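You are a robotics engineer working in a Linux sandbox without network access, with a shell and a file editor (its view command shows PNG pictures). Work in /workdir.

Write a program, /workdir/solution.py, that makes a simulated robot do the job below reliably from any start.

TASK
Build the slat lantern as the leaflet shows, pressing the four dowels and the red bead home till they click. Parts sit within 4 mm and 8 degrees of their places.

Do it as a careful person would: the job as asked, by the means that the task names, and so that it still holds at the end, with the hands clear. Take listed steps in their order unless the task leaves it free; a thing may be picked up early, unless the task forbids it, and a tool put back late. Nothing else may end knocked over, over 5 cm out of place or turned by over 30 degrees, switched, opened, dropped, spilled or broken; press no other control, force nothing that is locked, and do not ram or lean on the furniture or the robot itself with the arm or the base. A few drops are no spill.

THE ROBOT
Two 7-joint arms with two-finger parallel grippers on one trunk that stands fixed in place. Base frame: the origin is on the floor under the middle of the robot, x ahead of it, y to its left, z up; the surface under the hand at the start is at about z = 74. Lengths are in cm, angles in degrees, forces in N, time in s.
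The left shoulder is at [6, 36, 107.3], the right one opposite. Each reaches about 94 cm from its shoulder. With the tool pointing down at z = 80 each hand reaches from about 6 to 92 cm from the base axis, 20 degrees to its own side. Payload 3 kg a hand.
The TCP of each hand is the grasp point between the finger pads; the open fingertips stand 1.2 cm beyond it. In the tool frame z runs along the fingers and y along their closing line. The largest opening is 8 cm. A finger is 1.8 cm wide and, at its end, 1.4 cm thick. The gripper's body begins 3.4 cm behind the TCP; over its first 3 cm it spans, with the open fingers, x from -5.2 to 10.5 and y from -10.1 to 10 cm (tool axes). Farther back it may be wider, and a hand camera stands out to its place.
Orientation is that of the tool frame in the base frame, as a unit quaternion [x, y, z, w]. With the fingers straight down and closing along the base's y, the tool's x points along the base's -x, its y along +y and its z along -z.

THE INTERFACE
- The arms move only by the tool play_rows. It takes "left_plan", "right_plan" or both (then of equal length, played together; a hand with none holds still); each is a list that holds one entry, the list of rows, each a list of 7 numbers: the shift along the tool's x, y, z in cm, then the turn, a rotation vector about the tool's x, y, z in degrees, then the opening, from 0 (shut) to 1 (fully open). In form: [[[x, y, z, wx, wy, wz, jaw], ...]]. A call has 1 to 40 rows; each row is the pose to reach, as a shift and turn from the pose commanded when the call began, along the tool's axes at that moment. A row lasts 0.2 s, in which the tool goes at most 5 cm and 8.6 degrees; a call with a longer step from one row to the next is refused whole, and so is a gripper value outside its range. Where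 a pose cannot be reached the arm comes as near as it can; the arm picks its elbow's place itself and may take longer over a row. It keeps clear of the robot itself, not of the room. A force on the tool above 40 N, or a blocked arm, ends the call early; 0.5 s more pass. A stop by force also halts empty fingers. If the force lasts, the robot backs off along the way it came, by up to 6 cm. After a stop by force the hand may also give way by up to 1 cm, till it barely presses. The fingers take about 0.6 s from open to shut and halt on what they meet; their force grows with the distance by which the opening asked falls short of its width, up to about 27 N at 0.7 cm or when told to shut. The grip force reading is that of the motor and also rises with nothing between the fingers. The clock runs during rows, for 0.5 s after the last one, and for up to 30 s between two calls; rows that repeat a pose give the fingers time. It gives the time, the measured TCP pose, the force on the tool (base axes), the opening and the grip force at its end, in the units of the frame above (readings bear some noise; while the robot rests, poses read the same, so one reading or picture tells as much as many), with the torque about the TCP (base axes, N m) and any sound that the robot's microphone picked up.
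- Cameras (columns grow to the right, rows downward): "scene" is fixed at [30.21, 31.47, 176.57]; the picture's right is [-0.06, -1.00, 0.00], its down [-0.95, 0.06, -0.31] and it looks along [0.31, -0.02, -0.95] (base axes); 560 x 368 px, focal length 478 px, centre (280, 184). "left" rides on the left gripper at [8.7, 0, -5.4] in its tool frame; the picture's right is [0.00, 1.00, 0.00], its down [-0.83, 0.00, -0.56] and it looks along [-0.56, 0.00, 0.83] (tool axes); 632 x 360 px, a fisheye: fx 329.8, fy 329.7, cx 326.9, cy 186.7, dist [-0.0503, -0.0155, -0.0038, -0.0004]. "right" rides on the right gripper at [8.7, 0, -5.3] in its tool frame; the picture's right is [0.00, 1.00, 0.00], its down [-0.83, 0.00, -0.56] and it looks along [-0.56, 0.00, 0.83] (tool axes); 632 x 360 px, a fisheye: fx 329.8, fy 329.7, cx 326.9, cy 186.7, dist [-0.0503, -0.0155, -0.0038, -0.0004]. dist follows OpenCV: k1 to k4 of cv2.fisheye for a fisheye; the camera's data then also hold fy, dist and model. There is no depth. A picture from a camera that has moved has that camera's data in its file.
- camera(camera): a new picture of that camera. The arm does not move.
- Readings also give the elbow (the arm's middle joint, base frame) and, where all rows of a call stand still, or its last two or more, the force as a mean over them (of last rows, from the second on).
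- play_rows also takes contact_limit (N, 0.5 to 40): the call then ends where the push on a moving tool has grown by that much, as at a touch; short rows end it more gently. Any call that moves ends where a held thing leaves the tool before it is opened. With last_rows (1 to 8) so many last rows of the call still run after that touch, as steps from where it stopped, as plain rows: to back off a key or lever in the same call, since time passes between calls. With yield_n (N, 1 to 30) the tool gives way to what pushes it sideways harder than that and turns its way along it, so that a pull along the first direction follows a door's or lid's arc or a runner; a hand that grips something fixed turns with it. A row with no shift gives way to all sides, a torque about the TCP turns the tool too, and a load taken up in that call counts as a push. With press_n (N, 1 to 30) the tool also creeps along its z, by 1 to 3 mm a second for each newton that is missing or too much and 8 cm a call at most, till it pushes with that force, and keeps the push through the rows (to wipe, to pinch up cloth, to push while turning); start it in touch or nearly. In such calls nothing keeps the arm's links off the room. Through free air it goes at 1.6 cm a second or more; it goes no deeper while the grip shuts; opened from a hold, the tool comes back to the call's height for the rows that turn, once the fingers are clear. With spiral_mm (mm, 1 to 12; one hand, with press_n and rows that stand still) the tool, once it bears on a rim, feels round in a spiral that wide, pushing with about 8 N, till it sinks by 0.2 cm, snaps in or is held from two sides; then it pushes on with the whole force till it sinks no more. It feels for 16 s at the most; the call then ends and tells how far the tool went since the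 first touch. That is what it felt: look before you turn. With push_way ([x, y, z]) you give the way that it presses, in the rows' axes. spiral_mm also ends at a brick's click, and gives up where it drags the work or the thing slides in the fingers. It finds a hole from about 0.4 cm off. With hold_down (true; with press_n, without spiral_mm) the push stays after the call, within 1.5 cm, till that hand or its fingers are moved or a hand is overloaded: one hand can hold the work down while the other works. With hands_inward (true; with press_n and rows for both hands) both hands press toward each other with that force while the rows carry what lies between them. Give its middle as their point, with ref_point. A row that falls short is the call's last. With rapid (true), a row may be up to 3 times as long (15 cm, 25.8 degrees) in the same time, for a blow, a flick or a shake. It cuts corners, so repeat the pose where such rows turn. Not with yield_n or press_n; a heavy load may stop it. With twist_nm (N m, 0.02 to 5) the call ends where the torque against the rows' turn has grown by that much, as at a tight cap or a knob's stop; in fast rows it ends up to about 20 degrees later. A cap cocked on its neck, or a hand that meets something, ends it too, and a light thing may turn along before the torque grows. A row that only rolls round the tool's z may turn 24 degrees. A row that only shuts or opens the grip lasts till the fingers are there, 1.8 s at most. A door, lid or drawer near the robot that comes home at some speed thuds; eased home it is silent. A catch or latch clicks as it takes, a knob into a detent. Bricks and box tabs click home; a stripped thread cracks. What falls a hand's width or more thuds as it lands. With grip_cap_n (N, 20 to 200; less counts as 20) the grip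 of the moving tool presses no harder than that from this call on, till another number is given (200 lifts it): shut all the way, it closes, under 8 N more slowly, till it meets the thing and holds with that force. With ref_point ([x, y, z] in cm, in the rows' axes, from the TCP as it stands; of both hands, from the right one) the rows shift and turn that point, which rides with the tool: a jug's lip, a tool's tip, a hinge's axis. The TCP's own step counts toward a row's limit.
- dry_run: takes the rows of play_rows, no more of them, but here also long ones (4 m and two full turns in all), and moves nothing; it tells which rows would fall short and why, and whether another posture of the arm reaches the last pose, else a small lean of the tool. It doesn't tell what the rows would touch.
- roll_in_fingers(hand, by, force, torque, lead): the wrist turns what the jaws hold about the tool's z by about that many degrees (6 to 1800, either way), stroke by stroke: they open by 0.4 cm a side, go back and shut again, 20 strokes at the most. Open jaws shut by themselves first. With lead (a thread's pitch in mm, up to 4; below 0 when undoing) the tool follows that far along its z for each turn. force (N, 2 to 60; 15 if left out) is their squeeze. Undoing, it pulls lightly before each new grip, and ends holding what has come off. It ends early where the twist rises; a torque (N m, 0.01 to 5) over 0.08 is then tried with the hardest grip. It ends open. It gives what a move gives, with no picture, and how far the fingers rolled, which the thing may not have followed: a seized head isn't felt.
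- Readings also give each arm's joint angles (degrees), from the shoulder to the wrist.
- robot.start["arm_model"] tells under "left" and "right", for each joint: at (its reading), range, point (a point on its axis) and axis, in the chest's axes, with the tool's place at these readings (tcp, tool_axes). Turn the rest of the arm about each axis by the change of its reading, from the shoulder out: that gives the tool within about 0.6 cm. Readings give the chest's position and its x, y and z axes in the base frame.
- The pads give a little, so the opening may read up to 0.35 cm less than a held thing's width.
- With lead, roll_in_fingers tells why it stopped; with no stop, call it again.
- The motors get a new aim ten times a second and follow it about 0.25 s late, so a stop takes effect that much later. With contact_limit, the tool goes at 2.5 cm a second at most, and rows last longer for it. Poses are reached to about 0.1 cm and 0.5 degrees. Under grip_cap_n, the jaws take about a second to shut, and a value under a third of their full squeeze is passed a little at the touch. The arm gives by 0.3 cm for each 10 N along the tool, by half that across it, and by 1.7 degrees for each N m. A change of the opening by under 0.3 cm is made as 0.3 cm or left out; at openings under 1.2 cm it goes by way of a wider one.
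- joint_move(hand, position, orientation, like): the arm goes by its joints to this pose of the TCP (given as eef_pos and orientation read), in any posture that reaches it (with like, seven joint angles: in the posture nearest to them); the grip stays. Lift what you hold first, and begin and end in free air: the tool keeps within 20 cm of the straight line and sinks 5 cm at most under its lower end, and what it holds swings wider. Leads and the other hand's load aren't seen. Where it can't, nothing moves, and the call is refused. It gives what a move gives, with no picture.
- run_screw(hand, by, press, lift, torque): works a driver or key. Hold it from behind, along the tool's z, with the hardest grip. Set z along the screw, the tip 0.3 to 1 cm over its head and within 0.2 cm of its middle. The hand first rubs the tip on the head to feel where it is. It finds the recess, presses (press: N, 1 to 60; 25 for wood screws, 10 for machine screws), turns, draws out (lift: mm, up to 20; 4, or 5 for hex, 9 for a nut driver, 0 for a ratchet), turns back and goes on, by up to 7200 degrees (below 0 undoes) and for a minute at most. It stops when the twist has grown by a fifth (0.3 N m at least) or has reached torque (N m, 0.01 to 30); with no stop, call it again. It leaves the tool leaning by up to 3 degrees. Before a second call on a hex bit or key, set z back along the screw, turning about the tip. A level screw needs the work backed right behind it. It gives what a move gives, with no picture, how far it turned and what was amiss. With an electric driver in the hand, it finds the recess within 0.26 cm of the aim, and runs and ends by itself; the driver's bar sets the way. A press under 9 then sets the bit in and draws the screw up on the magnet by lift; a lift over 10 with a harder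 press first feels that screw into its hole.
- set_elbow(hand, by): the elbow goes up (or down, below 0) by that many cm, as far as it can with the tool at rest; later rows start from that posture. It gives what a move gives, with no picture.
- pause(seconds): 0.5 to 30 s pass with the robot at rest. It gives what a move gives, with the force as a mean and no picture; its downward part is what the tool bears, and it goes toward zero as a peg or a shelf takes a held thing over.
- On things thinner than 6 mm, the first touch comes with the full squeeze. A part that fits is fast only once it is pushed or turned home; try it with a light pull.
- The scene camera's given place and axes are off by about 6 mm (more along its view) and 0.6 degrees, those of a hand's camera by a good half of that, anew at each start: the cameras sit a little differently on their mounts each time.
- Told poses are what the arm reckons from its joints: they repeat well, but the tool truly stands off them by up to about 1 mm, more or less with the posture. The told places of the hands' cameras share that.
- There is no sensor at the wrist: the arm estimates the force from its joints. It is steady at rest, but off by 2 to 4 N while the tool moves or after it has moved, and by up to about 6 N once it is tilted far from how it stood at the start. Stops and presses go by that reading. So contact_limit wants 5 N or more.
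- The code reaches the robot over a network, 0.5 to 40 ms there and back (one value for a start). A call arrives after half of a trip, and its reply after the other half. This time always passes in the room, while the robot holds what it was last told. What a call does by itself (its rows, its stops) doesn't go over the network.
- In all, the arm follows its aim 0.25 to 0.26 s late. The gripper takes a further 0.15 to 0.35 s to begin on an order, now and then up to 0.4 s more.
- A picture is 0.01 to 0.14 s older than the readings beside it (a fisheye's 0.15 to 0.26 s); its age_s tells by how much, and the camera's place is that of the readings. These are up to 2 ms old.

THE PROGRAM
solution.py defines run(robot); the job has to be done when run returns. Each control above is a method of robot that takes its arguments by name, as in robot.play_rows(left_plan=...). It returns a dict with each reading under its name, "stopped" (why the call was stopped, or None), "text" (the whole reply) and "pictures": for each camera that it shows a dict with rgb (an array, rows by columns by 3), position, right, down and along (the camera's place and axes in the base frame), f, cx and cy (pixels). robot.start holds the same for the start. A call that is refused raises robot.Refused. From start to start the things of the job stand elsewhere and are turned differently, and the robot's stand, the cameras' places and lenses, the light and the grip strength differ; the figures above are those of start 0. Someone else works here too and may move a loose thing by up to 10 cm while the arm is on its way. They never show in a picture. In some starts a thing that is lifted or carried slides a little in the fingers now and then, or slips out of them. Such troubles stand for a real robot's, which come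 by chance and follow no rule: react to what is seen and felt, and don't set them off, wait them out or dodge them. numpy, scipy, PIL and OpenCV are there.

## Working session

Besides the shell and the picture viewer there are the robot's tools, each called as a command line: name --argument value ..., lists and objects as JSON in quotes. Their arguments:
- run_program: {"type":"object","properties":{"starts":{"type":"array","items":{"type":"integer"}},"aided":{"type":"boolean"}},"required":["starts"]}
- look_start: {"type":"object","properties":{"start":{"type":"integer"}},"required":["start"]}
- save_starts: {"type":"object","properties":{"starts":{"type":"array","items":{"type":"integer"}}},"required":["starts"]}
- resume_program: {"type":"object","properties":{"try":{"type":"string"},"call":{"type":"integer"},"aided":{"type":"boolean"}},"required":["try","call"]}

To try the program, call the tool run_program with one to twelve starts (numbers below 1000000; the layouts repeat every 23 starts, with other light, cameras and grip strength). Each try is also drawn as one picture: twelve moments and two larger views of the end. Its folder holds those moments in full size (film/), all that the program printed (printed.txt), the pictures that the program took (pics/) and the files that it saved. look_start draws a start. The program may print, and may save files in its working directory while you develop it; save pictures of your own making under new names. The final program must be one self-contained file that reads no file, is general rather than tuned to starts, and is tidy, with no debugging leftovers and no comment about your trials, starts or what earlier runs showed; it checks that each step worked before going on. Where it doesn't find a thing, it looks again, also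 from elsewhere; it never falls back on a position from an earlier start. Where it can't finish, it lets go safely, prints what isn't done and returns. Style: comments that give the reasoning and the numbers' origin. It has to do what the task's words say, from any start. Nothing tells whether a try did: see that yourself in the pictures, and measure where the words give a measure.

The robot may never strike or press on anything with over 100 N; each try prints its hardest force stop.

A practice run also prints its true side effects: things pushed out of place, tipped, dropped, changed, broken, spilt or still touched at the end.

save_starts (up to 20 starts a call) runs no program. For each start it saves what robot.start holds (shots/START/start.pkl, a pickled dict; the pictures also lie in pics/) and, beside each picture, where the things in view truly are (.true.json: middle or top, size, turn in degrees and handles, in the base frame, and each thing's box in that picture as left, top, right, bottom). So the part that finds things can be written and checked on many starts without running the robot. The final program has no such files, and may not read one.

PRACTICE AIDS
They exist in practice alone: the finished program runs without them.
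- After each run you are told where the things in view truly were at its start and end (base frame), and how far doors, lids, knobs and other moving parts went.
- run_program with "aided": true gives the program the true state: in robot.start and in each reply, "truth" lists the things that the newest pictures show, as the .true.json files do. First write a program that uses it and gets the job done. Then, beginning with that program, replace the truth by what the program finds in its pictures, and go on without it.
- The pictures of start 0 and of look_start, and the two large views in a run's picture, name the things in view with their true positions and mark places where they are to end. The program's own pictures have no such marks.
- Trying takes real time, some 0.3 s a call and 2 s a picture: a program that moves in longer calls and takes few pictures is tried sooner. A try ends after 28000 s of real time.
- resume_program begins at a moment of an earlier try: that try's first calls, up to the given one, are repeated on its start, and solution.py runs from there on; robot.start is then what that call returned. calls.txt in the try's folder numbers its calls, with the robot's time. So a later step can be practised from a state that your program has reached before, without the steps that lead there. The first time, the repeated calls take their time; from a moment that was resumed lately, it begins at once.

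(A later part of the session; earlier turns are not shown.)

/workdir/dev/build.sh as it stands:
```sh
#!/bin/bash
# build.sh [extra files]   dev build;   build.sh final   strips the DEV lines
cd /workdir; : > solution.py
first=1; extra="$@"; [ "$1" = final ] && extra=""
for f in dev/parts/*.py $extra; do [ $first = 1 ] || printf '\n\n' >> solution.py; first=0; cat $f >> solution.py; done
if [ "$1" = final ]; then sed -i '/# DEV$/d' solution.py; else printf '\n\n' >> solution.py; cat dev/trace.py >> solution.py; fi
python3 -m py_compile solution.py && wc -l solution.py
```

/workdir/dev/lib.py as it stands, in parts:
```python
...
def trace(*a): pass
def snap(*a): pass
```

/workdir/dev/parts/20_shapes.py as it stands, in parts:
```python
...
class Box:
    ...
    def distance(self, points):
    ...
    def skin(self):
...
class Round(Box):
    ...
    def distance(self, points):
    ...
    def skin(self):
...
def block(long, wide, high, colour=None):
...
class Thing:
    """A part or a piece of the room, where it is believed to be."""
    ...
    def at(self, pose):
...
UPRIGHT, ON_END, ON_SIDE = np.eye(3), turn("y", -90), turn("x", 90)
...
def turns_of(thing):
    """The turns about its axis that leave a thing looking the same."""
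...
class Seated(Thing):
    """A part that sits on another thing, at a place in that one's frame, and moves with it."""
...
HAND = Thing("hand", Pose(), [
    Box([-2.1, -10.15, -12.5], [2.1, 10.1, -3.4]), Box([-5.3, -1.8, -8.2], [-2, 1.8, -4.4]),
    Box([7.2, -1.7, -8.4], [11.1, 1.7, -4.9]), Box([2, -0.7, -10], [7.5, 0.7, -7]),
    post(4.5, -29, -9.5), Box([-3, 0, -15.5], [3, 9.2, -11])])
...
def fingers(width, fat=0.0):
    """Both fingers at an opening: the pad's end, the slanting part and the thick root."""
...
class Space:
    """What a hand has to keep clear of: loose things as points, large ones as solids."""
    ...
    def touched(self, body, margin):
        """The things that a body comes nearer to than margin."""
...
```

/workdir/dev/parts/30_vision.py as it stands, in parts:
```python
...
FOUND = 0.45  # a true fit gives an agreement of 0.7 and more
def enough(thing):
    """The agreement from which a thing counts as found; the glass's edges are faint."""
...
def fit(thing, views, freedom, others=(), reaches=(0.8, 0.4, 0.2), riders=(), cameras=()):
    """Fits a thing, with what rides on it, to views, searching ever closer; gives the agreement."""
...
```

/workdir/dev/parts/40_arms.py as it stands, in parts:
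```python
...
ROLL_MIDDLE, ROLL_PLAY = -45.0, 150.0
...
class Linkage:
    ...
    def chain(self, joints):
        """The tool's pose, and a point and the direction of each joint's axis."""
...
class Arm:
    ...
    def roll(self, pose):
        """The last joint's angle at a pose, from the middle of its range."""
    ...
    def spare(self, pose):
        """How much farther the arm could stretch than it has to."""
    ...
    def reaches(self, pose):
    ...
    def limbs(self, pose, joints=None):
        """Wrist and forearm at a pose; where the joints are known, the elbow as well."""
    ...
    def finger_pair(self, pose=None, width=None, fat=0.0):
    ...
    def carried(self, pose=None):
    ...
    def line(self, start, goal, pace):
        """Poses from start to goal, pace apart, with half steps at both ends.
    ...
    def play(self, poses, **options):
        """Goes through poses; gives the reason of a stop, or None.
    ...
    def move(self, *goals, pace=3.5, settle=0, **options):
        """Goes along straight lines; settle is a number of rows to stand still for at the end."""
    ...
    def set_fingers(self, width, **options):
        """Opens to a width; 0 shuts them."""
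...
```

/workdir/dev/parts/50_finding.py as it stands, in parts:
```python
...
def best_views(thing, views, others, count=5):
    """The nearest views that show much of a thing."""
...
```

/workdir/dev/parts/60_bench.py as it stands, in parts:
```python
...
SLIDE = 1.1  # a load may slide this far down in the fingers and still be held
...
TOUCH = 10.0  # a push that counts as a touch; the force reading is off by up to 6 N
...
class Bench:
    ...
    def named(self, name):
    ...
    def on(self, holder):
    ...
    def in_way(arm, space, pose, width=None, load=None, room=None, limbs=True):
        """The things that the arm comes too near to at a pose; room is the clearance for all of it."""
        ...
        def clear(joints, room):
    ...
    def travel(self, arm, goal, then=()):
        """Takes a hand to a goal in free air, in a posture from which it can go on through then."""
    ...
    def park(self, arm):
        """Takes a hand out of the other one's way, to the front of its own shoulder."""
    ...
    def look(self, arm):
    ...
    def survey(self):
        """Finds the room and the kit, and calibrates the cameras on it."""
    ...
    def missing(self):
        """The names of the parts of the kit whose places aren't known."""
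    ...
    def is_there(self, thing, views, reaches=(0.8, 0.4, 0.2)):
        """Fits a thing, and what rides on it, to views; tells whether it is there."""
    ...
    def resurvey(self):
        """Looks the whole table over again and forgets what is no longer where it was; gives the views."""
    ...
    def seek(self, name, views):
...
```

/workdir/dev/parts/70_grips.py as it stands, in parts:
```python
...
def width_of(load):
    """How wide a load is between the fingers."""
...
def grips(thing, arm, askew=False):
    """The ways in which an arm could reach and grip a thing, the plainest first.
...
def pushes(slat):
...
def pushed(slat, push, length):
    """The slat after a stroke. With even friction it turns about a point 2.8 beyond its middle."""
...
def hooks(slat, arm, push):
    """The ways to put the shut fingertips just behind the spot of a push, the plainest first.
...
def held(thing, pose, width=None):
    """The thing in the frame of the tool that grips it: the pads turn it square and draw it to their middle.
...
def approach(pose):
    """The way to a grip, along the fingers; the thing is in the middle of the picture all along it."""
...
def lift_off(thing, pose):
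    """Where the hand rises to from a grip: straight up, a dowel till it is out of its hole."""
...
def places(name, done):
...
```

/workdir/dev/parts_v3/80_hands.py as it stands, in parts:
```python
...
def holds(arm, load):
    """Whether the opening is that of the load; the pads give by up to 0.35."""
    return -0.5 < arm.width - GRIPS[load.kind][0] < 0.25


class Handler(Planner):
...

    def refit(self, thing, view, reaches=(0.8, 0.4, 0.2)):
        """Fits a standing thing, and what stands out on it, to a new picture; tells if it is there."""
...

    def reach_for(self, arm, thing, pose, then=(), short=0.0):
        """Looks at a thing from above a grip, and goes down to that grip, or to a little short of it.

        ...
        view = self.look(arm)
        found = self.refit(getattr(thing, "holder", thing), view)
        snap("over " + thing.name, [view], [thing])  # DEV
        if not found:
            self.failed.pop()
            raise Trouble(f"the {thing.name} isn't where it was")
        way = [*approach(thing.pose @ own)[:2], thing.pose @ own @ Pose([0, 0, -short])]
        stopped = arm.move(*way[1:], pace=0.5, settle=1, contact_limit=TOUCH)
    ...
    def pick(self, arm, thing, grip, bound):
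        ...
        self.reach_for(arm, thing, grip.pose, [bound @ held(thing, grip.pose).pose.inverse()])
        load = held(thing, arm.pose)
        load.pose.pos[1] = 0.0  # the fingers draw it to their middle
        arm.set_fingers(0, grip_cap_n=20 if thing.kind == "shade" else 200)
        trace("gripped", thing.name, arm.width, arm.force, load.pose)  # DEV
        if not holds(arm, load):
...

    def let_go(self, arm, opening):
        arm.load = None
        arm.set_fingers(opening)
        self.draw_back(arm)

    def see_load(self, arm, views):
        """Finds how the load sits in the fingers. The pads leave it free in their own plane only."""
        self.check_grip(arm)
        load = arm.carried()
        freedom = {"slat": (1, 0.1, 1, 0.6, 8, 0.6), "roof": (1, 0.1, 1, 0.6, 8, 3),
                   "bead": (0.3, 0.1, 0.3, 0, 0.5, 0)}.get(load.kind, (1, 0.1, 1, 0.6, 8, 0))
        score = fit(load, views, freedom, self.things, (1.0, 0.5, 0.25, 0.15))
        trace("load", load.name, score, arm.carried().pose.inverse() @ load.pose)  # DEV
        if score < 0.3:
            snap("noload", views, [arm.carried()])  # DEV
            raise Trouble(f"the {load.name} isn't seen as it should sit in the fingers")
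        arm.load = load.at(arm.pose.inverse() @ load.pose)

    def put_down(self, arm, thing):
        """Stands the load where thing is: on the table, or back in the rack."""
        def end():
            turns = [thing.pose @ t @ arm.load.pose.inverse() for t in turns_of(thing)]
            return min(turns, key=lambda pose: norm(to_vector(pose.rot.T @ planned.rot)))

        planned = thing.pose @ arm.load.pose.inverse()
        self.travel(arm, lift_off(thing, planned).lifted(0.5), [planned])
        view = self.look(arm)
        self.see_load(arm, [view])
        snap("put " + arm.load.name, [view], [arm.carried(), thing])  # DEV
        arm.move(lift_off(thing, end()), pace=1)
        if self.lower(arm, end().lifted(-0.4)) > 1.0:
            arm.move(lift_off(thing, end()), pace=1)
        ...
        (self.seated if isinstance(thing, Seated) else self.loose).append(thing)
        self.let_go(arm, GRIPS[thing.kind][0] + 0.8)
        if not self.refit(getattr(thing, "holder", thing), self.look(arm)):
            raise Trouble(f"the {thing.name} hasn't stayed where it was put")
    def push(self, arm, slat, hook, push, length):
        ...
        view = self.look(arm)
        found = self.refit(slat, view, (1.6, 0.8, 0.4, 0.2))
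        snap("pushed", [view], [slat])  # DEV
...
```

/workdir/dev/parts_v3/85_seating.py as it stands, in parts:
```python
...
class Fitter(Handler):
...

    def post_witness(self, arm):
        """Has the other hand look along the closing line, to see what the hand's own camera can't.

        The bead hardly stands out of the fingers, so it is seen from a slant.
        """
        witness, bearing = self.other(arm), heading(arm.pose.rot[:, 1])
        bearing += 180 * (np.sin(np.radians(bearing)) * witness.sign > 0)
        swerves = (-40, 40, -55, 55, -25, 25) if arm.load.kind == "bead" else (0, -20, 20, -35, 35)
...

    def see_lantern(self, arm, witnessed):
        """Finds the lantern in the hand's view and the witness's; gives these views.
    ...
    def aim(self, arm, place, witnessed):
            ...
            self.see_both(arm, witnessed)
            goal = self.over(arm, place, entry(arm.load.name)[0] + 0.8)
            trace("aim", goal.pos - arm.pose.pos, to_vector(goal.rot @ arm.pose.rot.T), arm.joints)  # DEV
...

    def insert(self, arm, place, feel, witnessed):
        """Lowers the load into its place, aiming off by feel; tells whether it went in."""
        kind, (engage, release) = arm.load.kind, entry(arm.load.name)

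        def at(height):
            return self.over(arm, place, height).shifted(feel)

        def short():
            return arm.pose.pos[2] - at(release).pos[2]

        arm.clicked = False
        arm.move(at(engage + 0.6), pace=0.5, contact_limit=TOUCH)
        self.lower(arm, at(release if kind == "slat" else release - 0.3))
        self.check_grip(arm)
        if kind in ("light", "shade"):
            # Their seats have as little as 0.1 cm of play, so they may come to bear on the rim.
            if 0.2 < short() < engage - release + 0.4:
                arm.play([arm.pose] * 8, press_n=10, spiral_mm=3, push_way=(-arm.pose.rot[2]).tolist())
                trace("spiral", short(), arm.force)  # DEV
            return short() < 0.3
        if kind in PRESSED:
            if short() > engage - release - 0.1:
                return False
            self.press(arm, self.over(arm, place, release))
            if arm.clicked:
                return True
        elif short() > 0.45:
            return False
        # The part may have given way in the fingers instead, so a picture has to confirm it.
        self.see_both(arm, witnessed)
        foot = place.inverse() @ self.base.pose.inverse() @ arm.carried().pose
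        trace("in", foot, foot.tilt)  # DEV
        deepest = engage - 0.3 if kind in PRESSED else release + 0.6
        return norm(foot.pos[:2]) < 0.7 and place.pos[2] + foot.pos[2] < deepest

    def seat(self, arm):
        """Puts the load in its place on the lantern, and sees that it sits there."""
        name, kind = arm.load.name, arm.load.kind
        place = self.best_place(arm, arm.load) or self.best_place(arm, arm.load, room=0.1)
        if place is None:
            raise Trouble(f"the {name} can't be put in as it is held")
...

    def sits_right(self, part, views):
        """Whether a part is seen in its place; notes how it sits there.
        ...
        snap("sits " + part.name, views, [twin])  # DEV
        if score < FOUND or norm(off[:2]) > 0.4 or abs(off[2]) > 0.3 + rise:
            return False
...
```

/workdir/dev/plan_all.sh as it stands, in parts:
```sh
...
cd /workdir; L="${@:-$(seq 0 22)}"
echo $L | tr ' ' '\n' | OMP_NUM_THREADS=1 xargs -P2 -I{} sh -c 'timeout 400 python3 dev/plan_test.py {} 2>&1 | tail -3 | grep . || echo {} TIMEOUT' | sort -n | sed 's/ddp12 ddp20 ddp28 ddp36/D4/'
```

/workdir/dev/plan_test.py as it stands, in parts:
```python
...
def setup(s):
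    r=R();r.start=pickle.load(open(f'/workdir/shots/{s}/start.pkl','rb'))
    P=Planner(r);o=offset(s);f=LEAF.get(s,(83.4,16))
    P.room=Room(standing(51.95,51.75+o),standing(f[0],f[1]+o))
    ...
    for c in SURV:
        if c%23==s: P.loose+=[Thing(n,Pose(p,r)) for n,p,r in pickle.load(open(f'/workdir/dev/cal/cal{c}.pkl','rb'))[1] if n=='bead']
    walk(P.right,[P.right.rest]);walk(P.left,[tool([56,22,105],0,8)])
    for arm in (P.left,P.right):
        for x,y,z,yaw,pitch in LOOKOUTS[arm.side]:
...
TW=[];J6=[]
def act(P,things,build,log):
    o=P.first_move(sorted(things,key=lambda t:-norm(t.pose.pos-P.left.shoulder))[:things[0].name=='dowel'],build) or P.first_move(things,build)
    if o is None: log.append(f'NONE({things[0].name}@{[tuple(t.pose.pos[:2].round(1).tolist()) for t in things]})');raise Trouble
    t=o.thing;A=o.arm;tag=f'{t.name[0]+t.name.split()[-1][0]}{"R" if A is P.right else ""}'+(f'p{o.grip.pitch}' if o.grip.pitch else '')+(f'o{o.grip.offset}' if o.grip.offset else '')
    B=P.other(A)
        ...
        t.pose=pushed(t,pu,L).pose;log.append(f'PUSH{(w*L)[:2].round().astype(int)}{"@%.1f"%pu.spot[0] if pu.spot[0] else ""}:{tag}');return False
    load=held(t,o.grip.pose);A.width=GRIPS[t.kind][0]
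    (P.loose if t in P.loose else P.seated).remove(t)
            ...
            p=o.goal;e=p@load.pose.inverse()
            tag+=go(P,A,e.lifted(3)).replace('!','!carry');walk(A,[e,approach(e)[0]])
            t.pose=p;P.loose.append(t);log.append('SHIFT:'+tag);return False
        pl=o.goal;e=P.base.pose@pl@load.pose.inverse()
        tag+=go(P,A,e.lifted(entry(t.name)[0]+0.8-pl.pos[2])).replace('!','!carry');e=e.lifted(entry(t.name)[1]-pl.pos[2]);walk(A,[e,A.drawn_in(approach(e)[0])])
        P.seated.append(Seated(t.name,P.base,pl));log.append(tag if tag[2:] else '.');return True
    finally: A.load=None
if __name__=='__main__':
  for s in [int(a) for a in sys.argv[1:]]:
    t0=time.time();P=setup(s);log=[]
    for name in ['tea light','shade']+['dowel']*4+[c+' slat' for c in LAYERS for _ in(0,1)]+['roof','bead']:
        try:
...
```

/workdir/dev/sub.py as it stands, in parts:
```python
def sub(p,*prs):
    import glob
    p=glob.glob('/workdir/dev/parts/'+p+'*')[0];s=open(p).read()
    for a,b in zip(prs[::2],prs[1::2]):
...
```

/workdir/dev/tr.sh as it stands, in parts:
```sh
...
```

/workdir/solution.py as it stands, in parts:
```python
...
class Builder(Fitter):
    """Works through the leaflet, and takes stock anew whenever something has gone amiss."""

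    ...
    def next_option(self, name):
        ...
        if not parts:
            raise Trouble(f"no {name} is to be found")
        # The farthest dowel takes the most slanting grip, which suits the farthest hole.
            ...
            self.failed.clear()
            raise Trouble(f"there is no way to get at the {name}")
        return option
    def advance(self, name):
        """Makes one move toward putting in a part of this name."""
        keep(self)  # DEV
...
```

```bash
cd /workdir && cat > dev/parts/75_plan.py <<'E'
# ---------------------------------------------------------------------------------------------
# Planning
# ---------------------------------------------------------------------------------------------
# A way to get at a thing. Its action is to "build" it in (the goal is a place on the base), to "shift"
# it (to a pose on the table) or to "push" it (by a stroke); blockers have to be moved first.
Option = namedtuple("Option", "cost arm thing action grip goal blockers")
AIM = SLIDE + 0.5  # a part is lined up this high over where it begins to engage


def rests_for(thing):
    """How a thing may be put down, the best first, each with a cost.

    One grip turns a thing by a quarter at the most, about the closing line. So a slat that has
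    fallen on its side is first stood on end, and then laid flat by its other faces.
    """
    rests = [(UPRIGHT, 5)] if thing.kind != "dowel" else []
    if not thing.stands:
        rests += [(ON_END, 8)] if thing.kind == "slat" else []
        rests += [(ON_SIDE, 30)] if thing.kind in ("slat", "dowel", "bead") else []
    return rests


def up_to_free(options):
    """The options up to the first that nothing is in the way of."""
    for option in options:
        yield option
        if not option.blockers:
            return


class Planner(Bench):
    """Chooses grips, places and what to move first."""

    @property
    def base(self):
        for base in self.named("base"):
            return base
        raise Trouble("the base isn't to be seen")

    def lantern(self):
        """The room that the finished lantern takes."""
        return Thing("lantern", self.base.pose, [block(SLAT_LONG, SLAT_LONG, DOWEL_TOP)])

    def is_fresh(self, grip):
        """Whether a grip is unlike those that have failed."""
        return not any(norm(grip.pose.pos - pose.pos) < 0.8
                       and norm(to_vector(pose.rot.T @ grip.pose.rot)) < 10 for pose in self.failed)

    def movable(self, things):
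        return all(t in self.loose and t.kind in FLOORS for t in things)

    def blockers(self, arm, space, poses, width):
        """The parts in the way of these poses, or None if something is that can't be moved."""
        found = set()
        for pose in poses:
            found |= self.in_way(arm, space, pose, width)
            if arm.spare(pose) < -0.5 or not self.movable(found):
                return None
        return found

    @staticmethod
    def ends(arm, load, spot):
        """The load's poses that suit a spot, each with the tool's pose; the easiest for the wrist first."""
        ends = [(spot @ t, spot @ t @ load.pose.inverse()) for t in turns_of(load)]
        return sorted(ends, key=lambda end: abs(arm.roll(end[1]) + ROLL_MIDDLE))

    def best_place(self, arm, load, room=None):
        """The place on the lantern, turned as suits the hand, where a load can go; or None."""
        space, (engage, release), opening = self.space(), entry(load.name), width_of(load) + 0.8
        spots = [self.base.pose @ place for place in places(load.name, self.on(self.base))]
        # The far places come first, so that the hand never has to lean over what it has built.
        for spot in sorted(spots, key=lambda spot: -norm(spot.pos - arm.shoulder)):
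            for pose, end in self.ends(arm, load, spot):
                poses = [end.lifted(TABLE + z - spot.pos[2]) for z in (release, engage + AIM)]
                if all(arm.reaches(p) and not self.in_way(arm, space, p, opening, room=room) for p in poses):
                    return self.base.pose.inverse() @ pose
        return None

    def spots(self, thing, rest):
        """Poses on the table where a thing would be easy for the left hand to take, the best first.

        Best are those in the middle of the front, with room for a finger all round. To right a
        thing the hand has to lean far over, so for that it is kept away from the lantern.
        """
        space = self.space(without=[thing], also=[self.lantern()])
        parts, found = Space([t for t in self.things if t is not thing], []), []
        yaws = (0, 90, 180, 270) if rest is not UPRIGHT else (0,) if thing.is_round else (0, 90)
        for x, y, yaw in itertools.product(np.arange(3, 30, 1.5), np.arange(-69, -8, 1.5), yaws):
            laid = thing.laid(self.room.corner.outward([x, y, 0]), turn("z", yaw) @ rest)
            on_table = self.room.on_table(laid.pose.outward(laid.bounds), 0.6).all()
            if on_table and not parts.touched(laid, 1.2):
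                cost = abs(x - 10) + abs(y + 40) / 2 + yaw % 180 / 12 + 30 * len(parts.touched(laid, 2.4))
                if rest is not UPRIGHT:
                    cost += 4 * max(0, 22 - norm(laid.middle - self.base.middle))
                found.append((cost + 100 * (norm(laid.middle - thing.middle) < 6), laid))
        for _, laid in sorted(found, key=lambda f: f[0]):
            if rest is not UPRIGHT or any(self.blockers(self.left, space, approach(g.pose), g.opening) == set()
                                          for g in grips(laid, self.left)[:18] if g.cost < 3):
                yield laid.pose

    def free_spot(self, arm, load, spots):
        """The first of the spots, turned as suits the hand, where it can put the load down; or None."""
        other, opening = self.other(arm), width_of(load) + 0.8
        space = self.space(also=[HAND.at(other.rest), *other.limbs(other.rest)])
        for spot in spots:
            for pose, end in self.ends(arm, load, spot):
                # Where the fingertips would meet the table first, the load is let go a little over it.
                short = TABLE + 0.2 - arm.finger_pair(end, opening).lowest
                poses = approach(end.lifted(max(short, 0)))[::-1] + [end.lifted(3)]
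                if short < 0.8 and all(arm.reaches(p) and not self.in_way(arm, space, p, opening) for p in poses):
                    return pose
        return None

    def grip_options(self, thing, arm, goal_for, action, extra=0, askew=False):
        """The options by a grip; goal_for tells where the thing can go when it is held in some way."""
        space, goals, tried = self.space(), {}, []
        for grip in grips(thing, arm, askew):
            poor = thing.kind not in PRESSED and (abs(grip.offset) > 2 or grip.cost > 7)
            if not self.is_fresh(grip) or action == "build" and poor:
                continue
            poses = approach(grip.pose)[::-1] + [lift_off(thing, grip.pose)]
            blockers = self.blockers(arm, space, poses, grip.opening)
            if blockers is None or thing in blockers or any(b <= blockers for b in tried):
                continue
            load = held(thing, grip.pose)
            key = (*np.round(load.pose.pos * 4), *np.round(load.pose.rot.ravel() * 20))
            if key not in goals:
                goals[key] = goal_for(load)
            if goals[key]:
                tried.append(blockers)
                yield Option(grip.cost + extra, arm, thing, action, grip, goals[key], blockers)

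    def build_options(self, thing, arm):
        return self.grip_options(thing, arm, lambda load: self.best_place(arm, load), "build")

    def shift_options(self, thing, arm, rest, extra, askew=False):
        spots = lru_cache(lambda: list(itertools.islice(self.spots(thing, rest), 40 if rest is UPRIGHT else 160)))
        return self.grip_options(thing, arm, lambda load: self.free_spot(arm, load, spots()), "shift", extra, askew)

    def sweep(self, slat, push):
        """The lengths of a push that a slat has room for, each with the parts that it would meet."""
        rest, swept = self.space(without=[slat], also=[self.lantern()]), set()
        for length in np.arange(1.5, push.longest + 0.1, 1):
            end = pushed(slat, push, length)
            swept = swept | rest.touched(end, 0.4) - {self.room.table}
            if not self.movable(swept) or not self.room.on_table(end.pose.outward(0.7 * end.bounds)).all():
                return
            yield length, swept

    def freeing(self, slat, arm, push):
        """The lengths of a push that take a slat to where it can be gripped, each with the parts in the way."""
        rest, tried = self.space(without=[slat], also=[self.lantern()]), []
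        for length, swept in self.sweep(slat, push):
            end = pushed(slat, push, length)
            # A slat may not go quite as reckoned, so a grip has to be free a little earlier, too.
            earlier = pushed(slat, push, length - 0.6).pose @ end.pose.inverse()
            for grip in [g for g in grips(end, arm) if g.cost < 7 and g.opening > SLAT_WIDE + 0.6][:80]:
                poses = [grip.pose, earlier @ grip.pose, approach(grip.pose)[0]]
                blockers = self.blockers(arm, rest, poses, grip.opening)
                if blockers is not None and not any(b <= swept | blockers for b in tried):
                    tried.append(swept | blockers)
                    yield length, swept | blockers
            if any(b <= swept for b in tried):
                return

    def push_options(self, slat, arm, push, strokes):
        """The options for a push, by strokes that are given with the parts in their way."""
        space, rest, way = self.space(), self.space(without=[slat]), slat.pose.rot @ push.way
        checked = ((hook, self.blockers(arm, space, approach(hook.pose)[::-1], 0))
                   for hook in hooks(slat, arm, push) if self.is_fresh(hook))
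        starts = list(itertools.islice((c for c in checked if c[1] is not None and slat not in c[1]), 20))
        for length, in_front in strokes if starts else ():
            for hook, above in starts:
                poses = [hook.pose.shifted(way * d) for d in np.arange(length + HOOK_GAP, 0, -1.5)]
                along = self.blockers(arm, rest, poses + approach(poses[0])[:-1], 0)
                if along is not None and all(arm.reaches(p) for p in poses):
                    yield Option(5 + hook.cost + length / 4, arm, slat, "push", hook, (push, length),
                                 in_front | above | along)
                    if above | along <= in_front:
                        break

    def searches(self, things, build, askew):
        """Groups of searches for options, from the plain ones to the awkward ones."""
        arms, loose = (self.left, self.right), [t for t in things if t in self.loose]
        yield [self.build_options(t, self.left) for t in things if build]
        yield [self.build_options(t, self.right) for t in things if t.kind == "dowel" and build]
        for rank, arm in itertools.product(range(3), arms):
            yield [self.shift_options(t, arm, *rest) for t in loose for rest in rests_for(t)[rank:rank + 1]]
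        slats = [t for t in loose if t.kind == "slat" and t.stands]
        yield [itertools.chain(*(self.push_options(t, arm, push, self.freeing(t, arm, push)) for push in pushes(t)))
               for t in slats for arm in arms]
        for arm in arms if askew else ():
            yield [self.shift_options(t, arm, *rest, askew=True) for t in loose if t.kind == "slat"
                   for rest in rests_for(t)[::2]]

    def options(self, things, build, askew):
        """The options for some things, the best first. The plain ones spare the search for others."""
        found = []
        for group in self.searches(things, build, askew):
            found += [option for search in group for option in up_to_free(search)]
            if any(not option.blockers for option in found):
                break
        return sorted(found, key=lambda option: option.cost + 8 * len(option.blockers))

    def first_move(self, things, build, askew=False, waiting=frozenset(), known=None):
        """What to do first in order to get at one of the things, or None.

        waiting are the things that wait for these to be moved; known keeps the options found.
        """
        known = {} if known is None else known
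        key = (tuple(things), build)
        if key not in known:
            known[key] = self.options(things, build, askew)
        for option in known[key]:
            if not option.blockers:
                return option
            if option.blockers & waiting or len(waiting) >= 3:
                continue
            moves = [self.first_move([b], False, askew, waiting | {option.thing}, known) for b in option.blockers]
            if all(moves):
                return min(moves, key=lambda move: move.cost)
        return None

    def detour(self, thing):
        """A push, of a slat or of one beside it, that frees nothing yet but opens a way to do so; or None."""
        near = [t for t in self.loose if t.kind == "slat" and t.stands and thing.distance(t.skin()).min() < 3]
        for slat, arm in itertools.product(near, (self.left, self.right)):
            for push in pushes(slat):
                strokes = [stroke for stroke in self.sweep(slat, push) if stroke[0] in (3.5, 7.5)]
                for option in [o for o in self.push_options(slat, arm, push, strokes) if not o.blockers]:
                    before, slat.pose = slat.pose, pushed(slat, *option.goal).pose
                    leads_on, slat.pose = self.first_move([thing], True), before
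                    if leads_on:
                        return option
        return None

    def hemmed_in(self, thing):
        """Whether a part lies so near to the base that the growing lantern would bar every grip."""
        if norm(thing.pose.pos - self.base.pose.pos) > 20 or thing.kind not in ("slat", "roof", "bead"):
            return False
        space = self.space(without=self.seated, also=[self.lantern()])
        return all(self.blockers(self.left, space, approach(g.pose), g.opening) is None
                   for g in grips(thing, self.left) if g.cost < 5)
E
cat > /tmp/e2.py <<'E'
import sys; sys.path.insert(0,'/workdir/dev')
from sub import *
sub('80','arm.width - GRIPS[load.kind][0] <','arm.width - width_of(load) <')
cut('80','    def refit(','    def reach_for','')
sub('80','''        found = self.refit(getattr(thing, "holder", thing), view)
''','''        found = self.is_there(getattr(thing, "holder", thing), [view])
''','''            self.failed.pop()
            raise Trouble(f"the {thing.name} isn't where it was")''','''            self.failed.pop()
            self.loose = [t for t in self.loose if t is not thing]
            raise Trouble(f"the {thing.name} isn't where it was")''',
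'''        load = held(thing, arm.pose)
        load.pose.pos[1] = 0.0  # the fingers draw it to their middle
        arm.set_fingers(0, grip_cap_n=20 if thing.kind == "shade" else 200)
''','''        pose = arm.pose
        arm.set_fingers(0, grip_cap_n=20 if thing.kind == "shade" else 200)
        load = held(thing, pose, arm.width)
''','''    def let_go(self, arm, opening):
        arm.load = None
        arm.set_fingers(opening)
''','''    def let_go(self, arm, opening=None):
        """Opens by 0.4 on each side, unless an opening is given, and draws back."""
        opening, arm.load = opening or width_of(arm.load) + 0.8, None
        arm.set_fingers(opening)
''','''lift_off(thing, planned).lifted(0.5), [planned])''','''lift_off(thing, planned).lifted(SLIDE), [planned])''',
'''        self.let_go(arm, GRIPS[thing.kind][0] + 0.8)
        if not self.refit(getattr(thing, "holder", thing), self.look(arm)):''','''        self.let_go(arm)
        if not self.is_there(getattr(thing, "holder", thing), [self.look(arm)]):''',
'self.refit(slat, view, (1.6','self.is_there(slat, [view], (1.6',
'''lower(arm, end().lifted(-0.4)) > 1.0:''','''lower(arm, end().lifted(-0.4)) > 1.2:''')
cut('80','    def see_load(','    def put_down','''    def see_load(self, arm, views):
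        """Finds how the load sits in the fingers. The pads leave it free in their own plane only.

        One view can't tell the bead's depth from its height, so it is first taken not to have slid.
        """
        self.check_grip(arm)
        before = arm.carried()
        if before.kind == "bead":
            freedoms = [(0.3, 0.1, 0, 0, 0, 0), (0.05, 0.1, 1, 0, 0.5, 0)]
        else:
            squeezed = np.abs(arm.load.pose.rot[1]).round()  # its axis along the closing line
            freedoms = [np.r_[1 - 0.9 * squeezed, (0.6 + 7.4 * squeezed) * [1, 1, not before.is_round]]]
        for freedom in freedoms:
            load = arm.carried()
            score = fit(load, views, freedom, self.things, (1.0, 0.5, 0.25, 0.15))
            trace("load", load.name, score, arm.carried().pose.inverse() @ load.pose)  # DEV
            if score > 0.3 and (freedom is freedoms[-1] or norm(load.middle - before.middle) < 0.4):
                arm.load = load.at(arm.pose.inverse() @ load.pose)
                return
        snap("noload", views, [arm.carried()])  # DEV
        raise Trouble(f"the {before.name} isn't seen as it should sit in the fingers")

''')
E
python3 /tmp/e2.py; grep -n "load roof" runs/022_*/trace.txt | head -20; dev/tr.sh 022_start53 "" 200 | awk '/bead :/{f=1} f' | head -70
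```

```text
runs/022_start50/trace.txt:341:[395] load roof 0.97 (0.05,0.08,0.09 r[0.2 0.2 0.6])
runs/022_start50/trace.txt:353:[412] load roof 0.89 (0.04,-0.20,0.08 r[ 0.1  0.2 -0.2])
runs/022_start50/trace.txt:357:[415] load roof 0.82 (-0.00,0.02,0.07 r[-0.2 -0.  -0.1])
runs/022_start53/trace.txt:326:[363] load roof 0.74 (0.16,-0.09,0.12 r[-0.1  0.2  0.2])
runs/022_start53/trace.txt:330:[366] load roof 0.65 (0.00,0.04,0.28 r[-0.8 -2.9  0. ])
runs/022_start54/trace.txt:399:[466] load roof 0.70 (0.04,-0.03,0.07 r[-0.2  0.1 -0. ])
runs/022_start54/trace.txt:403:[469] load roof 0.83 (0.01,0.04,-0.00 r[-0.3  0.3  0.2])
runs/022_start63/trace.txt:325:[357] load roof 0.75 (0.07,0.09,0.02 r[ 0.1  0.1 -0.2])
runs/022_start63/trace.txt:329:[360] load roof 0.75 (0.02,0.06,0.03 r[ 0.4 -0.1  0.2])
[369] ===== bead : build bead left [62.16 -2.72 74.  ] 0 0 3.50 (0.00,0.00,12.50 r[  -0.   -0. -105.])
[372] travel left 2 None [62.09 -2.79 82.16] [ 24.1  42.6  12.   95.1 -11.7  43.5   7. ] [ 30.2   23.31 125.09]
[373] refit bead 1.00 [-0.04  0.1   0.  ] 0.00
[374] down None [ 0.06 -0.04 -0.06] [-1.3 -1.   0.8] [ 25.1  50.1  10.5  92.6 -12.9  38.4   7.6]
[375] gripped bead 1.98 [-1.2 -1.1  0.9] (0.08,0.00,1.59 r[   0.  -180.     0.2])
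[376] lifted None 1.98 [-1.8 -0.9  0. ]
[377] travel left 12 None [73.63 16.15 89.99] [11.3 38.2  6.2 88.8 -4.5 53.2  7.8] [ 31.29  29.99 127.12]
[379] travel right 2 None [54.82  1.06 98.92] [ 21.5  11.   15.8 122.1  -4.6  33.2   1.4] [ 18.   -28.81 136.78]
[381] lantern 0.74 [-0.03  0.02  0.  ] 0.13 [ 0.28  0.47 -0.27  0.67 -0.22  0.08]
[381] sits roof 0.80 [-0.02 -0.01  0.01] (-0.00,0.03,9.98 r[-0.1 -0.1 -0.4]) top [-0.01  0.03 13.58]
[381] load bead 0.68 (-0.32,0.19,0.29 r[-0. -0. -0.])
[381] aim [ 0.31 -0.25 -0.32] [0.13 0.08 0.42] [11.3 38.2  6.2 88.8 -4.5 53.2  7.8]
[382] travel left 1 None [73.95 16.   89.63] [11.5 39.2  6.1 87.7 -4.5 53.3  8.3] [ 31.59  29.92 126.61]
[384] lantern 0.77 [ 0.02 -0.02  0.  ] 0.10 [ 0.22  0.39 -0.27  0.55 -0.18  0.05]
[384] sits roof 0.82 [-0.01 -0.01  0.03] (-0.01,0.04,10.01 r[-0.1 -0.1 -0.4]) top [-0.02  0.04 13.61]
[384] load bead 0.71 (0.37,-0.05,-0.27 r[-0. -0. -0.])
[384] aim [-0.35 -0.    0.35] [ 0.13  0.11 -0.06] [11.5 39.2  6.1 87.7 -4.5 53.3  8.3]
[385] travel left 1 None [73.6  15.96 90.02] [11.5 38.2  6.1 88.7 -4.5 53.3  8.4] [ 31.29  30.   126.98]
[387] lantern 0.74 [-0.02 -0.01  0.  ] -0.00 [ 0.22  0.44 -0.31  0.63 -0.18  0.02]
[387] sits roof 0.82 [ 0.    0.   -0.04] (-0.01,0.03,9.97 r[-0.  -0.1 -0.4]) top [-0.01  0.04 13.57]
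[387] load bead 0.64 (-0.39,0.04,0.29 r[-0. -0.  0.])
[387] aim [ 0.37 -0.08 -0.38] [ 0.13  0.12 -0.06] [11.5 38.2  6.1 88.7 -4.5 53.3  8.4]
[388] travel left 1 None [74.   15.87 89.67] [11.9 39.4  5.8 87.1 -5.  54.   8.8] [ 31.69  29.73 126.49]
[390] lantern 0.77 [0.02 0.01 0.  ] 0.04 [ 0.21  0.39 -0.23  0.55 -0.18  0.02]
[390] sits roof 0.82 [-0.    0.    0.01] (-0.01,0.04,9.98 r[-0.1 -0.1 -0.5]) top [-0.01  0.04 13.58]
[390] load bead 0.71 (0.39,-0.02,-0.35 r[ 0. -0.  0.])
[390] aim [-0.4   0.12  0.33] [-0.57 -0.03 -0.02] [11.9 39.4  5.8 87.1 -5.  54.   8.8]
[391] travel left 2 None [73.53 15.99 89.94] [11.3 38.2  6.3 88.9 -4.2 53.1  8.1] [ 31.29  30.   127.1 ]
[391] TROUBLE the bead can't be lined up
[392] travel left 5 None [58.02 35.89 97.14] [ -0.9   2.8   1.1 130.9   0.   46.3  -0.2] [ 15.8   35.99 138.49]
[394] travel left 2 None [ 72.01  37.91 101.99] [-1.7 28.4  0.2 84.4 -0.4 77.  -0.8] [ 28.29  36.61 131.21]
[396] travel left 3 None [69.91 21.96 94.97] [ -0.6  26.4  14.6 101.2  -8.   53.8 -52.5] [ 27.2   34.09 132.  ]
[398] travel left 3 None [68.02 15.93 93.96] [ 13.7  25.9   4.8 102.6  -2.8  51.6  19.5] [ 26.51  30.3  132.11]
[401] posture [ -9.9  28.7  31.6 101.8 -18.1  54.7  83.9] [ 1.82 -0.65 -2.1   0.06  1.35 -0.09 -1.08] [ 27.72  35.37 131.69]
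[402] travel left 5 None [69.99  9.86 95.02] [ -2.3  35.5  30.1  91.  -20.   58.7  88.4] [ 30.32  32.81 128.91]
[405] posture [-22.7 -13.4  24.5 138.7   7.2  53.9  -2.6] [ 0.84 -0.01 -0.88  0.17  0.14  0.08  0.34] [  7.3   32.8  139.79]
[406] travel right 3 None [ 58.04 -12.1  100.02] [ 16.6   8.6   8.3 118.6  -1.5  52.8  25.8] [ 17.91 -31.2  137.31]
[408] travel right 3 None [ 75.98 -16.09 101.87] [12.3 40.1  5.  66.4 -1.8 78.6 16.6] [ 31.9 -29.6 126.2]
[410] travel right 2 None [64.09  1.93 96.05] [ 19.8  32.7  16.4  89.7 -10.4  59.2 -15.7] [ 27.61 -25.77 129.61]
[412] travel right 3 None [66.   -6.07 96.95] [24.7 26.7  2.1 96.6 -0.8 56.5 56.7] [ 25.51 -26.7  131.8 ]
[414] missing [] []
[415] posture [  5.1 -12.2  -2.5 138.8  -0.3  53.5   3.2] [ 0.02  0.01  0.12  0.01  0.01 -0.05  0.03] [  7.4  36.2 139.9]
[416] travel left 4 None [61.99 -2.84 77.21] [29.6 47.6  5.7 93.7 -6.4 39.1  8.4] [ 30.71  20.98 122.59]
[417] load bead 0.79 (-0.34,0.01,0.29 r[ 0.  -0.1  0. ])
[419] lower stop@5 touch [-0.01  0.02  0.66] [-1.  -0.1  0.2] 1.98
[422] refit bead 1.00 [ 0.26 -0.19  0.  ] 0.00
[422] ===== bead : build bead left [62.38 -2.81 74.  ] 0 0 3.50 (0.00,0.00,12.50 r[  -0.   -0. -105.])
[424] travel left 2 None [62.35 -2.83 82.14] [28.4 42.4  7.  94.6 -6.8 43.5  4.1] [ 29.62  22.08 125.11]
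[425] refit bead 0.97 [0.01 0.02 0.  ] 0.00
[426] down None [-0.02  0.01 -0.01] [-0.4  0.6 -0.4] [29.  49.9  6.2 92.1 -7.6 38.4  4.5]
[427] gripped bead 1.98 [-0.8  1.  -0.1] (-0.02,0.00,1.64 r[  0. 180.   0.])
[428] lifted None 1.98 [-1.5  0.4 -0.4]
[429] travel left 12 None [73.55 16.17 89.98] [15.6 38.   1.  88.8 -0.7 53.3  6.3] [ 31.01  28.88 127.11]
[431] travel right 2 None [55.02  0.87 98.76] [ 27.3  10.9   9.7 122.   -2.4  33.3  -1.2] [ 17.8  -28.31 136.83]
[433] lantern 0.75 [0.02 0.02 0.  ] -0.04 [ 0.19  0.34 -0.28  0.49 -0.14  0.01]
[433] sits roof 0.81 [-0.01 -0.    0.01] (-0.01,0.04,9.99 r[-0.1 -0.2 -0.5]) top [-0.02  0.05 13.59]
[433] load bead 0.65 (-0.22,0.14,0.23 r[ 0. -0. -0.])
[433] aim [ 0.23 -0.21 -0.19] [-0.01 -0.11 -0.14] [15.6 38.   1.  88.8 -0.7 53.3  6.3]
[435] lower stop@6 touch [ 0.   -0.01  1.43] [-1.8 -0.2  1.5] 1.98
[438] lantern 0.73 [ 0.01 -0.01  0.  ] 0.14 [ 0.2   0.34 -0.29  0.48 -0.18 -0.01]
[438] sits roof 0.79 [ 0.   -0.   -0.01] (-0.01,0.04,9.98 r[-0.1 -0.2 -0.4]) top [-0.02  0.04 13.58]
[438] load bead 0.54 (0.16,0.07,-0.20 r[-0. -0. -0.])
[438] aim [ 0.08 -0.28 -0.04] [-0.01 -0.11 -0.  ] [15.5 37.9  1.  88.9 -0.7 53.2  6.3]
[440] lower stop@6 touch [ 0.03 -0.02  1.24] [-1.6  0.9  0.9] 1.98
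[443] lantern 0.73 [-0.02 -0.01  0.  ] -0.03 [ 0.24  0.29 -0.31  0.43 -0.23 -0.02]
[443] sits roof 0.82 [ 0.01  0.   -0.03] (-0.01,0.03,9.95 r[-0.1 -0.2 -0.4]) top [-0.02  0.03 13.55]
[443] load bead 0.58 (-0.18,-0.08,0.14 r[-0.  0.  0.])
[443] aim [ 0.31 -0.19 -0.17] [-0.01 -0.12 -0.03] [15.6 37.9  1.  89.  -0.8 53.2  6.4]
[445] lower stop@6 touch [0.02 0.03 1.41] [-1.1 -0.6  0.2] 1.98
[448] lantern 0.73 [0.02 0.   0.  ] -0.00 [ 0.22  0.27 -0.24  0.38 -0.21 -0.02]
```

```bash
cd /workdir && cat > /tmp/e3.py <<'E'
import sys; sys.path.insert(0,'/workdir/dev')
from sub import *
sub('80','''        else:
            squeezed =''','''        elif before.kind == "roof":
            freedoms = [(0.3, 0.3, 1, 3, 3, 3)]
        else:
            squeezed =''')
cut('85','    def post_witness(','    def see_lantern','''    def post_witness(self, arm):
        """Has the other hand look along the closing line, to see the lean that the hand's own camera can't."""
        witness, bearing = self.other(arm), heading(arm.pose.rot[:, 1])
        bearing += 180 * (np.sin(np.radians(bearing)) * witness.sign > 0)
        return self.face(witness, arm.carried().middle, bearing + np.array([0, -20, 20, -35, 35]))

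''')
sub('85','''goal = self.over(arm, place, entry(arm.load.name)[0] + 0.8)''','''goal = self.over(arm, place, entry(arm.load.name)[0] + AIM)''')
cut('85','    def insert(','    def sits_right','''    def insert(self, arm, place, feel, witnessed):
        """Lowers the load into its place, aiming off by feel; tells whether it went in."""
        kind, (engage, release) = arm.load.kind, entry(arm.load.name)

        def at(height):
            return self.over(arm, place, height).shifted(feel)

        def short():
            return arm.pose.pos[2] - at(release).pos[2]

        arm.clicked = False
        arm.move(at(engage + 0.6), pace=0.5, contact_limit=TOUCH)
        self.lower(arm, at(release if kind == "slat" else release - 0.3))
        self.check_grip(arm)
        # These have as little as 0.1 cm of play and may come to bear on a rim; then they feel round.
        perched = {"light": 0.2, "shade": 0.2, "bead": 0.8}.get(kind, np.inf)
        if perched < short() < engage - release + 0.5:
            arm.play([arm.pose] * 8, press_n=10, spiral_mm=4, push_way=(-arm.pose.rot[2]).tolist())
            trace("spiral", short(), arm.pose.pos - at(release).pos, arm.force, arm.clicked)  # DEV
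        if kind in ("light", "shade"):
            return short() < 0.3
        if kind == "bead":
            if short() > perched:
                return False
            self.press(arm, arm.pose.lifted(-short()))
            return True
        if kind == "dowel":
            if short() > engage - release - 0.1:
                return False
            self.press(arm, self.over(arm, place, release))
            if arm.clicked:
                return True
        elif short() > 0.45:
            return False
        # The part may have given way in the fingers instead, so a picture has to confirm it.
        self.see_both(arm, witnessed)
        foot = place.inverse() @ self.base.pose.inverse() @ arm.carried().pose
        trace("in", foot, foot.tilt)  # DEV
        deepest = engage - 0.3 if kind == "dowel" else release + 0.6
        return norm(foot.pos[:2]) < 0.7 and place.pos[2] + foot.pos[2] < deepest

    def seat(self, arm):
        """Puts the load in its place on the lantern, and sees that it sits there."""
        name, kind = arm.load.name, arm.load.kind
        place = self.best_place(arm, arm.load) or self.best_place(arm, arm.load, room=0.1)
        if place is None:
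            raise Trouble(f"the {name} can't be put in as it is held")
        engage, release = entry(name)
        self.travel(arm, self.over(arm, place, engage + AIM), [self.over(arm, place, release)])
        witnessed = kind == "dowel" and self.post_witness(arm)
        for feel in FEELS:
            self.aim(arm, place, witnessed)
            start = arm.pose
            if self.insert(arm, place, feel, witnessed):
                break
            arm.move(start, pace=1, settle=2)
        else:
            raise Trouble(f"the {name} doesn't go in")
        part = Seated(name, self.base, place)
        part.home = arm.clicked or kind not in PRESSED
        self.seated.append(part)
        self.let_go(arm)
        self.check_seat(arm, part, witnessed)

''')
sub('85','if score < FOUND or norm','if score < enough(part) or norm')
E
python3 /tmp/e3.py
cat > dev/parts/90_job.py <<'E'
# ---------------------------------------------------------------------------------------------
# The job
# ---------------------------------------------------------------------------------------------
STEPS = ("tea light", "shade", "dowel", *(colour + " slat" for colour in LAYERS), "roof", "bead")
MOST_MOVES, MOST_TROUBLES = 90, 14


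class Builder(Fitter):
    """Works through the leaflet, and takes stock anew whenever something has gone amiss."""

    def open_steps(self):
        done = [t for t in self.seated if t.holder.name == "base" and t.home]
        return [name for name in STEPS if places(name, done)]

    def next_option(self, name):
        """The next move toward putting in a part of this name."""
        parts = [t for t in self.things if t.name == name and t not in self.on(self.base)]
        if not parts:
            raise Trouble(f"no {name} is to be found")
        # What has fallen is seen to first, for it may lie on the lantern. What the lantern would hem
        # in is taken away while there is still room over the base. The farthest dowel takes the
        # most slanting grip, which suits the farthest hole.
        firsts = [([t], t.name == name) for t in self.loose
                  if not t.stands and (t.name == name or t.kind == "slat")]
        if name == "shade":
            firsts.append(([t for t in self.loose if self.hemmed_in(t)], False))
        if name == "dowel":
            firsts.append(([max(parts, key=lambda t: norm(t.pose.pos - self.left.shoulder))], True))
        options = itertools.chain((self.first_move(*first) for first in [*firsts, (parts, True)]),
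                                  (self.first_move([t], True, askew=True) for t in parts),
                                  (self.detour(t) for t in parts))
        for option in filter(None, options):
            return option
        self.failed.clear()
        raise Trouble(f"there is no way to get at the {name}")

    def advance(self, name):
        """Makes one move toward putting in a part of this name."""
        keep(self)  # DEV
        for part in self.on(self.base):
            if not part.home:
                return self.press_home(part)
        for arm in (self.left, self.right):
            if arm.load:
                return self.seat(arm) if arm.load.name == name else self.set_aside(arm)
        _, arm, thing, action, grip, goal, _ = self.next_option(name)
        trace("=====", name, ":", action, thing.name, arm.side, thing.pose.pos, grip.pitch, grip.offset, grip.opening, goal)  # DEV
        self.park(self.other(arm))
        if action == "push":
            self.push(arm, thing, grip, *goal)
        elif action == "shift":
            self.pick(arm, thing, grip, goal.lifted(2))
            self.put_down(arm, Thing(thing.name, goal))
        else:
            height = entry(name)[0] + AIM
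            self.pick(arm, thing, grip, (self.base.pose @ goal).lifted(height - goal.pos[2]))
            self.seat(arm)

    def set_aside(self, arm):
        """Puts a load back where it came from, or else on a free spot."""
        load, source = arm.carried(), arm.source
        if isinstance(source, Seated):
            return self.put_down(arm, source)
        spots = [itertools.islice(self.spots(load, rest), 60) for rest, _ in rests_for(load)]
        spot = self.free_spot(arm, arm.load, itertools.chain([source.pose] * source.stands, *spots))
        if spot is None:
            raise Trouble(f"there is no room to put the {load.name} down")
        self.put_down(arm, Thing(load.name, spot))

    def free_hands(self):
        """Opens the fingers that have lost their load, and puts down what is still held, if it can."""
        for arm in (self.left, self.right):
            try:
                if arm.load and holds(arm, arm.load):
                    self.set_aside(arm)
            except Trouble as trouble:
                print(trouble)
                trace("TROUBLE too", trouble)  # DEV
            if arm.load and not holds(arm, arm.load):
                self.let_go(arm, 4)

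    def recover(self):
        """Frees the hands, takes stock and seeks what is missing."""
        self.free_hands()
        views = self.resurvey()
        # The part that was to go in next may have fallen into its place.
        name = self.open_steps()[0]
        for place in places(name, self.on(self.base)) if self.named("base") else ():
            part = Seated(name, self.base, place)
            part.home = part.kind not in PRESSED
            if name in self.missing() and self.sits_right(part, best_views(part, views, [self.room.leaflet], 3)):
                self.seated.append(part)
        for name in self.missing():
            if name in self.missing():  # the dowels are found with their rack
                self.seek(name, views)

    def build(self):
        troubles, amiss = 0, False
        for _ in range(MOST_MOVES):
            try:
                if amiss and self.open_steps():
                    self.recover()
                amiss = False
                if not self.open_steps():
                    return
                self.advance(self.open_steps()[0])
            except Trouble as trouble:
                print(trouble)
                trace("TROUBLE", trouble)  # DEV
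                troubles, amiss = troubles + 1, True
                if troubles > DEV_TROUBLES:  # DEV
                    return  # DEV
                if troubles > MOST_TROUBLES:
                    return

    def finish(self):
        """Empties the hands and takes them away. A load that has no place is let go where it touches down."""
        self.free_hands()
        for arm in (self.left, self.right):
            if arm.load:
                self.lower(arm, arm.pose.lifted(TABLE - arm.carried().lowest))
                self.let_go(arm)
        for arm in (self.left, self.right):
            self.park(arm)


def run(robot):
    robot = Spy(robot)  # DEV
    builder = Builder(robot)
    builder.survey = lambda survey=builder.survey: resumed(builder) or survey()  # DEV
    try:
        builder.survey()
        builder.build()
        builder.finish()
    except Trouble as trouble:
        print(trouble)
    undone = builder.open_steps()
    print("Not done: " + ", ".join(undone) if undone else "The lantern is built.")
E
python3 - <<'E'
import re
p='/workdir/dev/plan_test.py';s=open(p).read()
s=s.replace('P=Planner(r)','P=Builder(r)').replace('A.width=GRIPS[t.kind][0]','A.width=width_of(load)').replace('entry(t.name)[0]+0.8','entry(t.name)[0]+AIM')
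a=s.index('def act(');b=s.index('    t=o.thing;')
s=s[:a]+'''def act(P,name,log):
    try: o=P.next_option(name)
    except Trouble: log.append(f'NONE({name}@{[tuple(t.pose.pos[:2].round(1).tolist()) for t in P.named(name)]})');raise
'''+s[b:]
s=s.replace("e.lifted(3)).replace","e.lifted(1+SLIDE),[e]).replace").replace("t.pose=p;P.loose.append(t);log.append('SHIFT:'+tag)","t.pose=p;P.loose.append(t);log.append('SHIFT'+('' if t.stands else 'end' if t.pose.rot[2,0]**2>.9 else 'side')+':'+tag)")
a=s.index("if __name__")
s=s[:a]+'''def whole(P,log,most=60):
    skip=set()
    for k in range(most):
        names=[n for n in P.open_steps() if n not in skip]
        if not names: return
        try: act(P,names[0],log)
        except Trouble:
            if names[0] not in('tea light','green slat'): return
            skip.add(names[0]);P.loose=[t for t in P.loose if t.name!=names[0]]
    log.append('LOOP')
if __name__=='__main__':
  for s in [int(a) for a in sys.argv[1:]]:
    t0=time.time();P=setup(s);log=[];whole(P,log)
    print(s,f'{time.time()-t0:.0f}s tw{max(TW):.0f} j6>{min(J6):.0f}',' '.join(log),flush=True)
'''
s=s.replace("if n=='bead']\n","if n=='bead']\n    if not P.named('bead'): P.loose.append(Thing('bead',next(P.spots(Thing('bead',standing(0,0)),UPRIGHT))))\n")
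open(p,'w').write(s)
E
sed -i 's/timeout 400/timeout 900/' dev/plan_all.sh; dev/build.sh && time dev/plan_all.sh 1 5
```

```text
2432 solution.py
1 39s tw33 j6>2 . SHIFT:os SHIFT:bso-3^6 . ddp36 ddp28^7 ddp20 ddp12 . PUSH[ 0 -1]:gso180~ SHIFT:gs~ PUSH[ 0 -6]:rsp24o180 rs~ . . . PUSH[ 0 -3]:ysp8o180 ys~ . . . . . .
5 52s tw35 j6>-1 tlp20^4 . ddp36 ddp28^9 ddp20 ddp12 rs~ SHIFT:gs^11 PUSH[ 0 -6]:rsp16o180 rs~ . SHIFT:gs^11 PUSH[-6  0]@5.6:ysp16o180 oso2 . PUSH[ 0 -3]:yso180 ys~ . . . bsp-44o-1 . .
real	0m52.944s
user	1m31.837s
sys	0m0.112s
```

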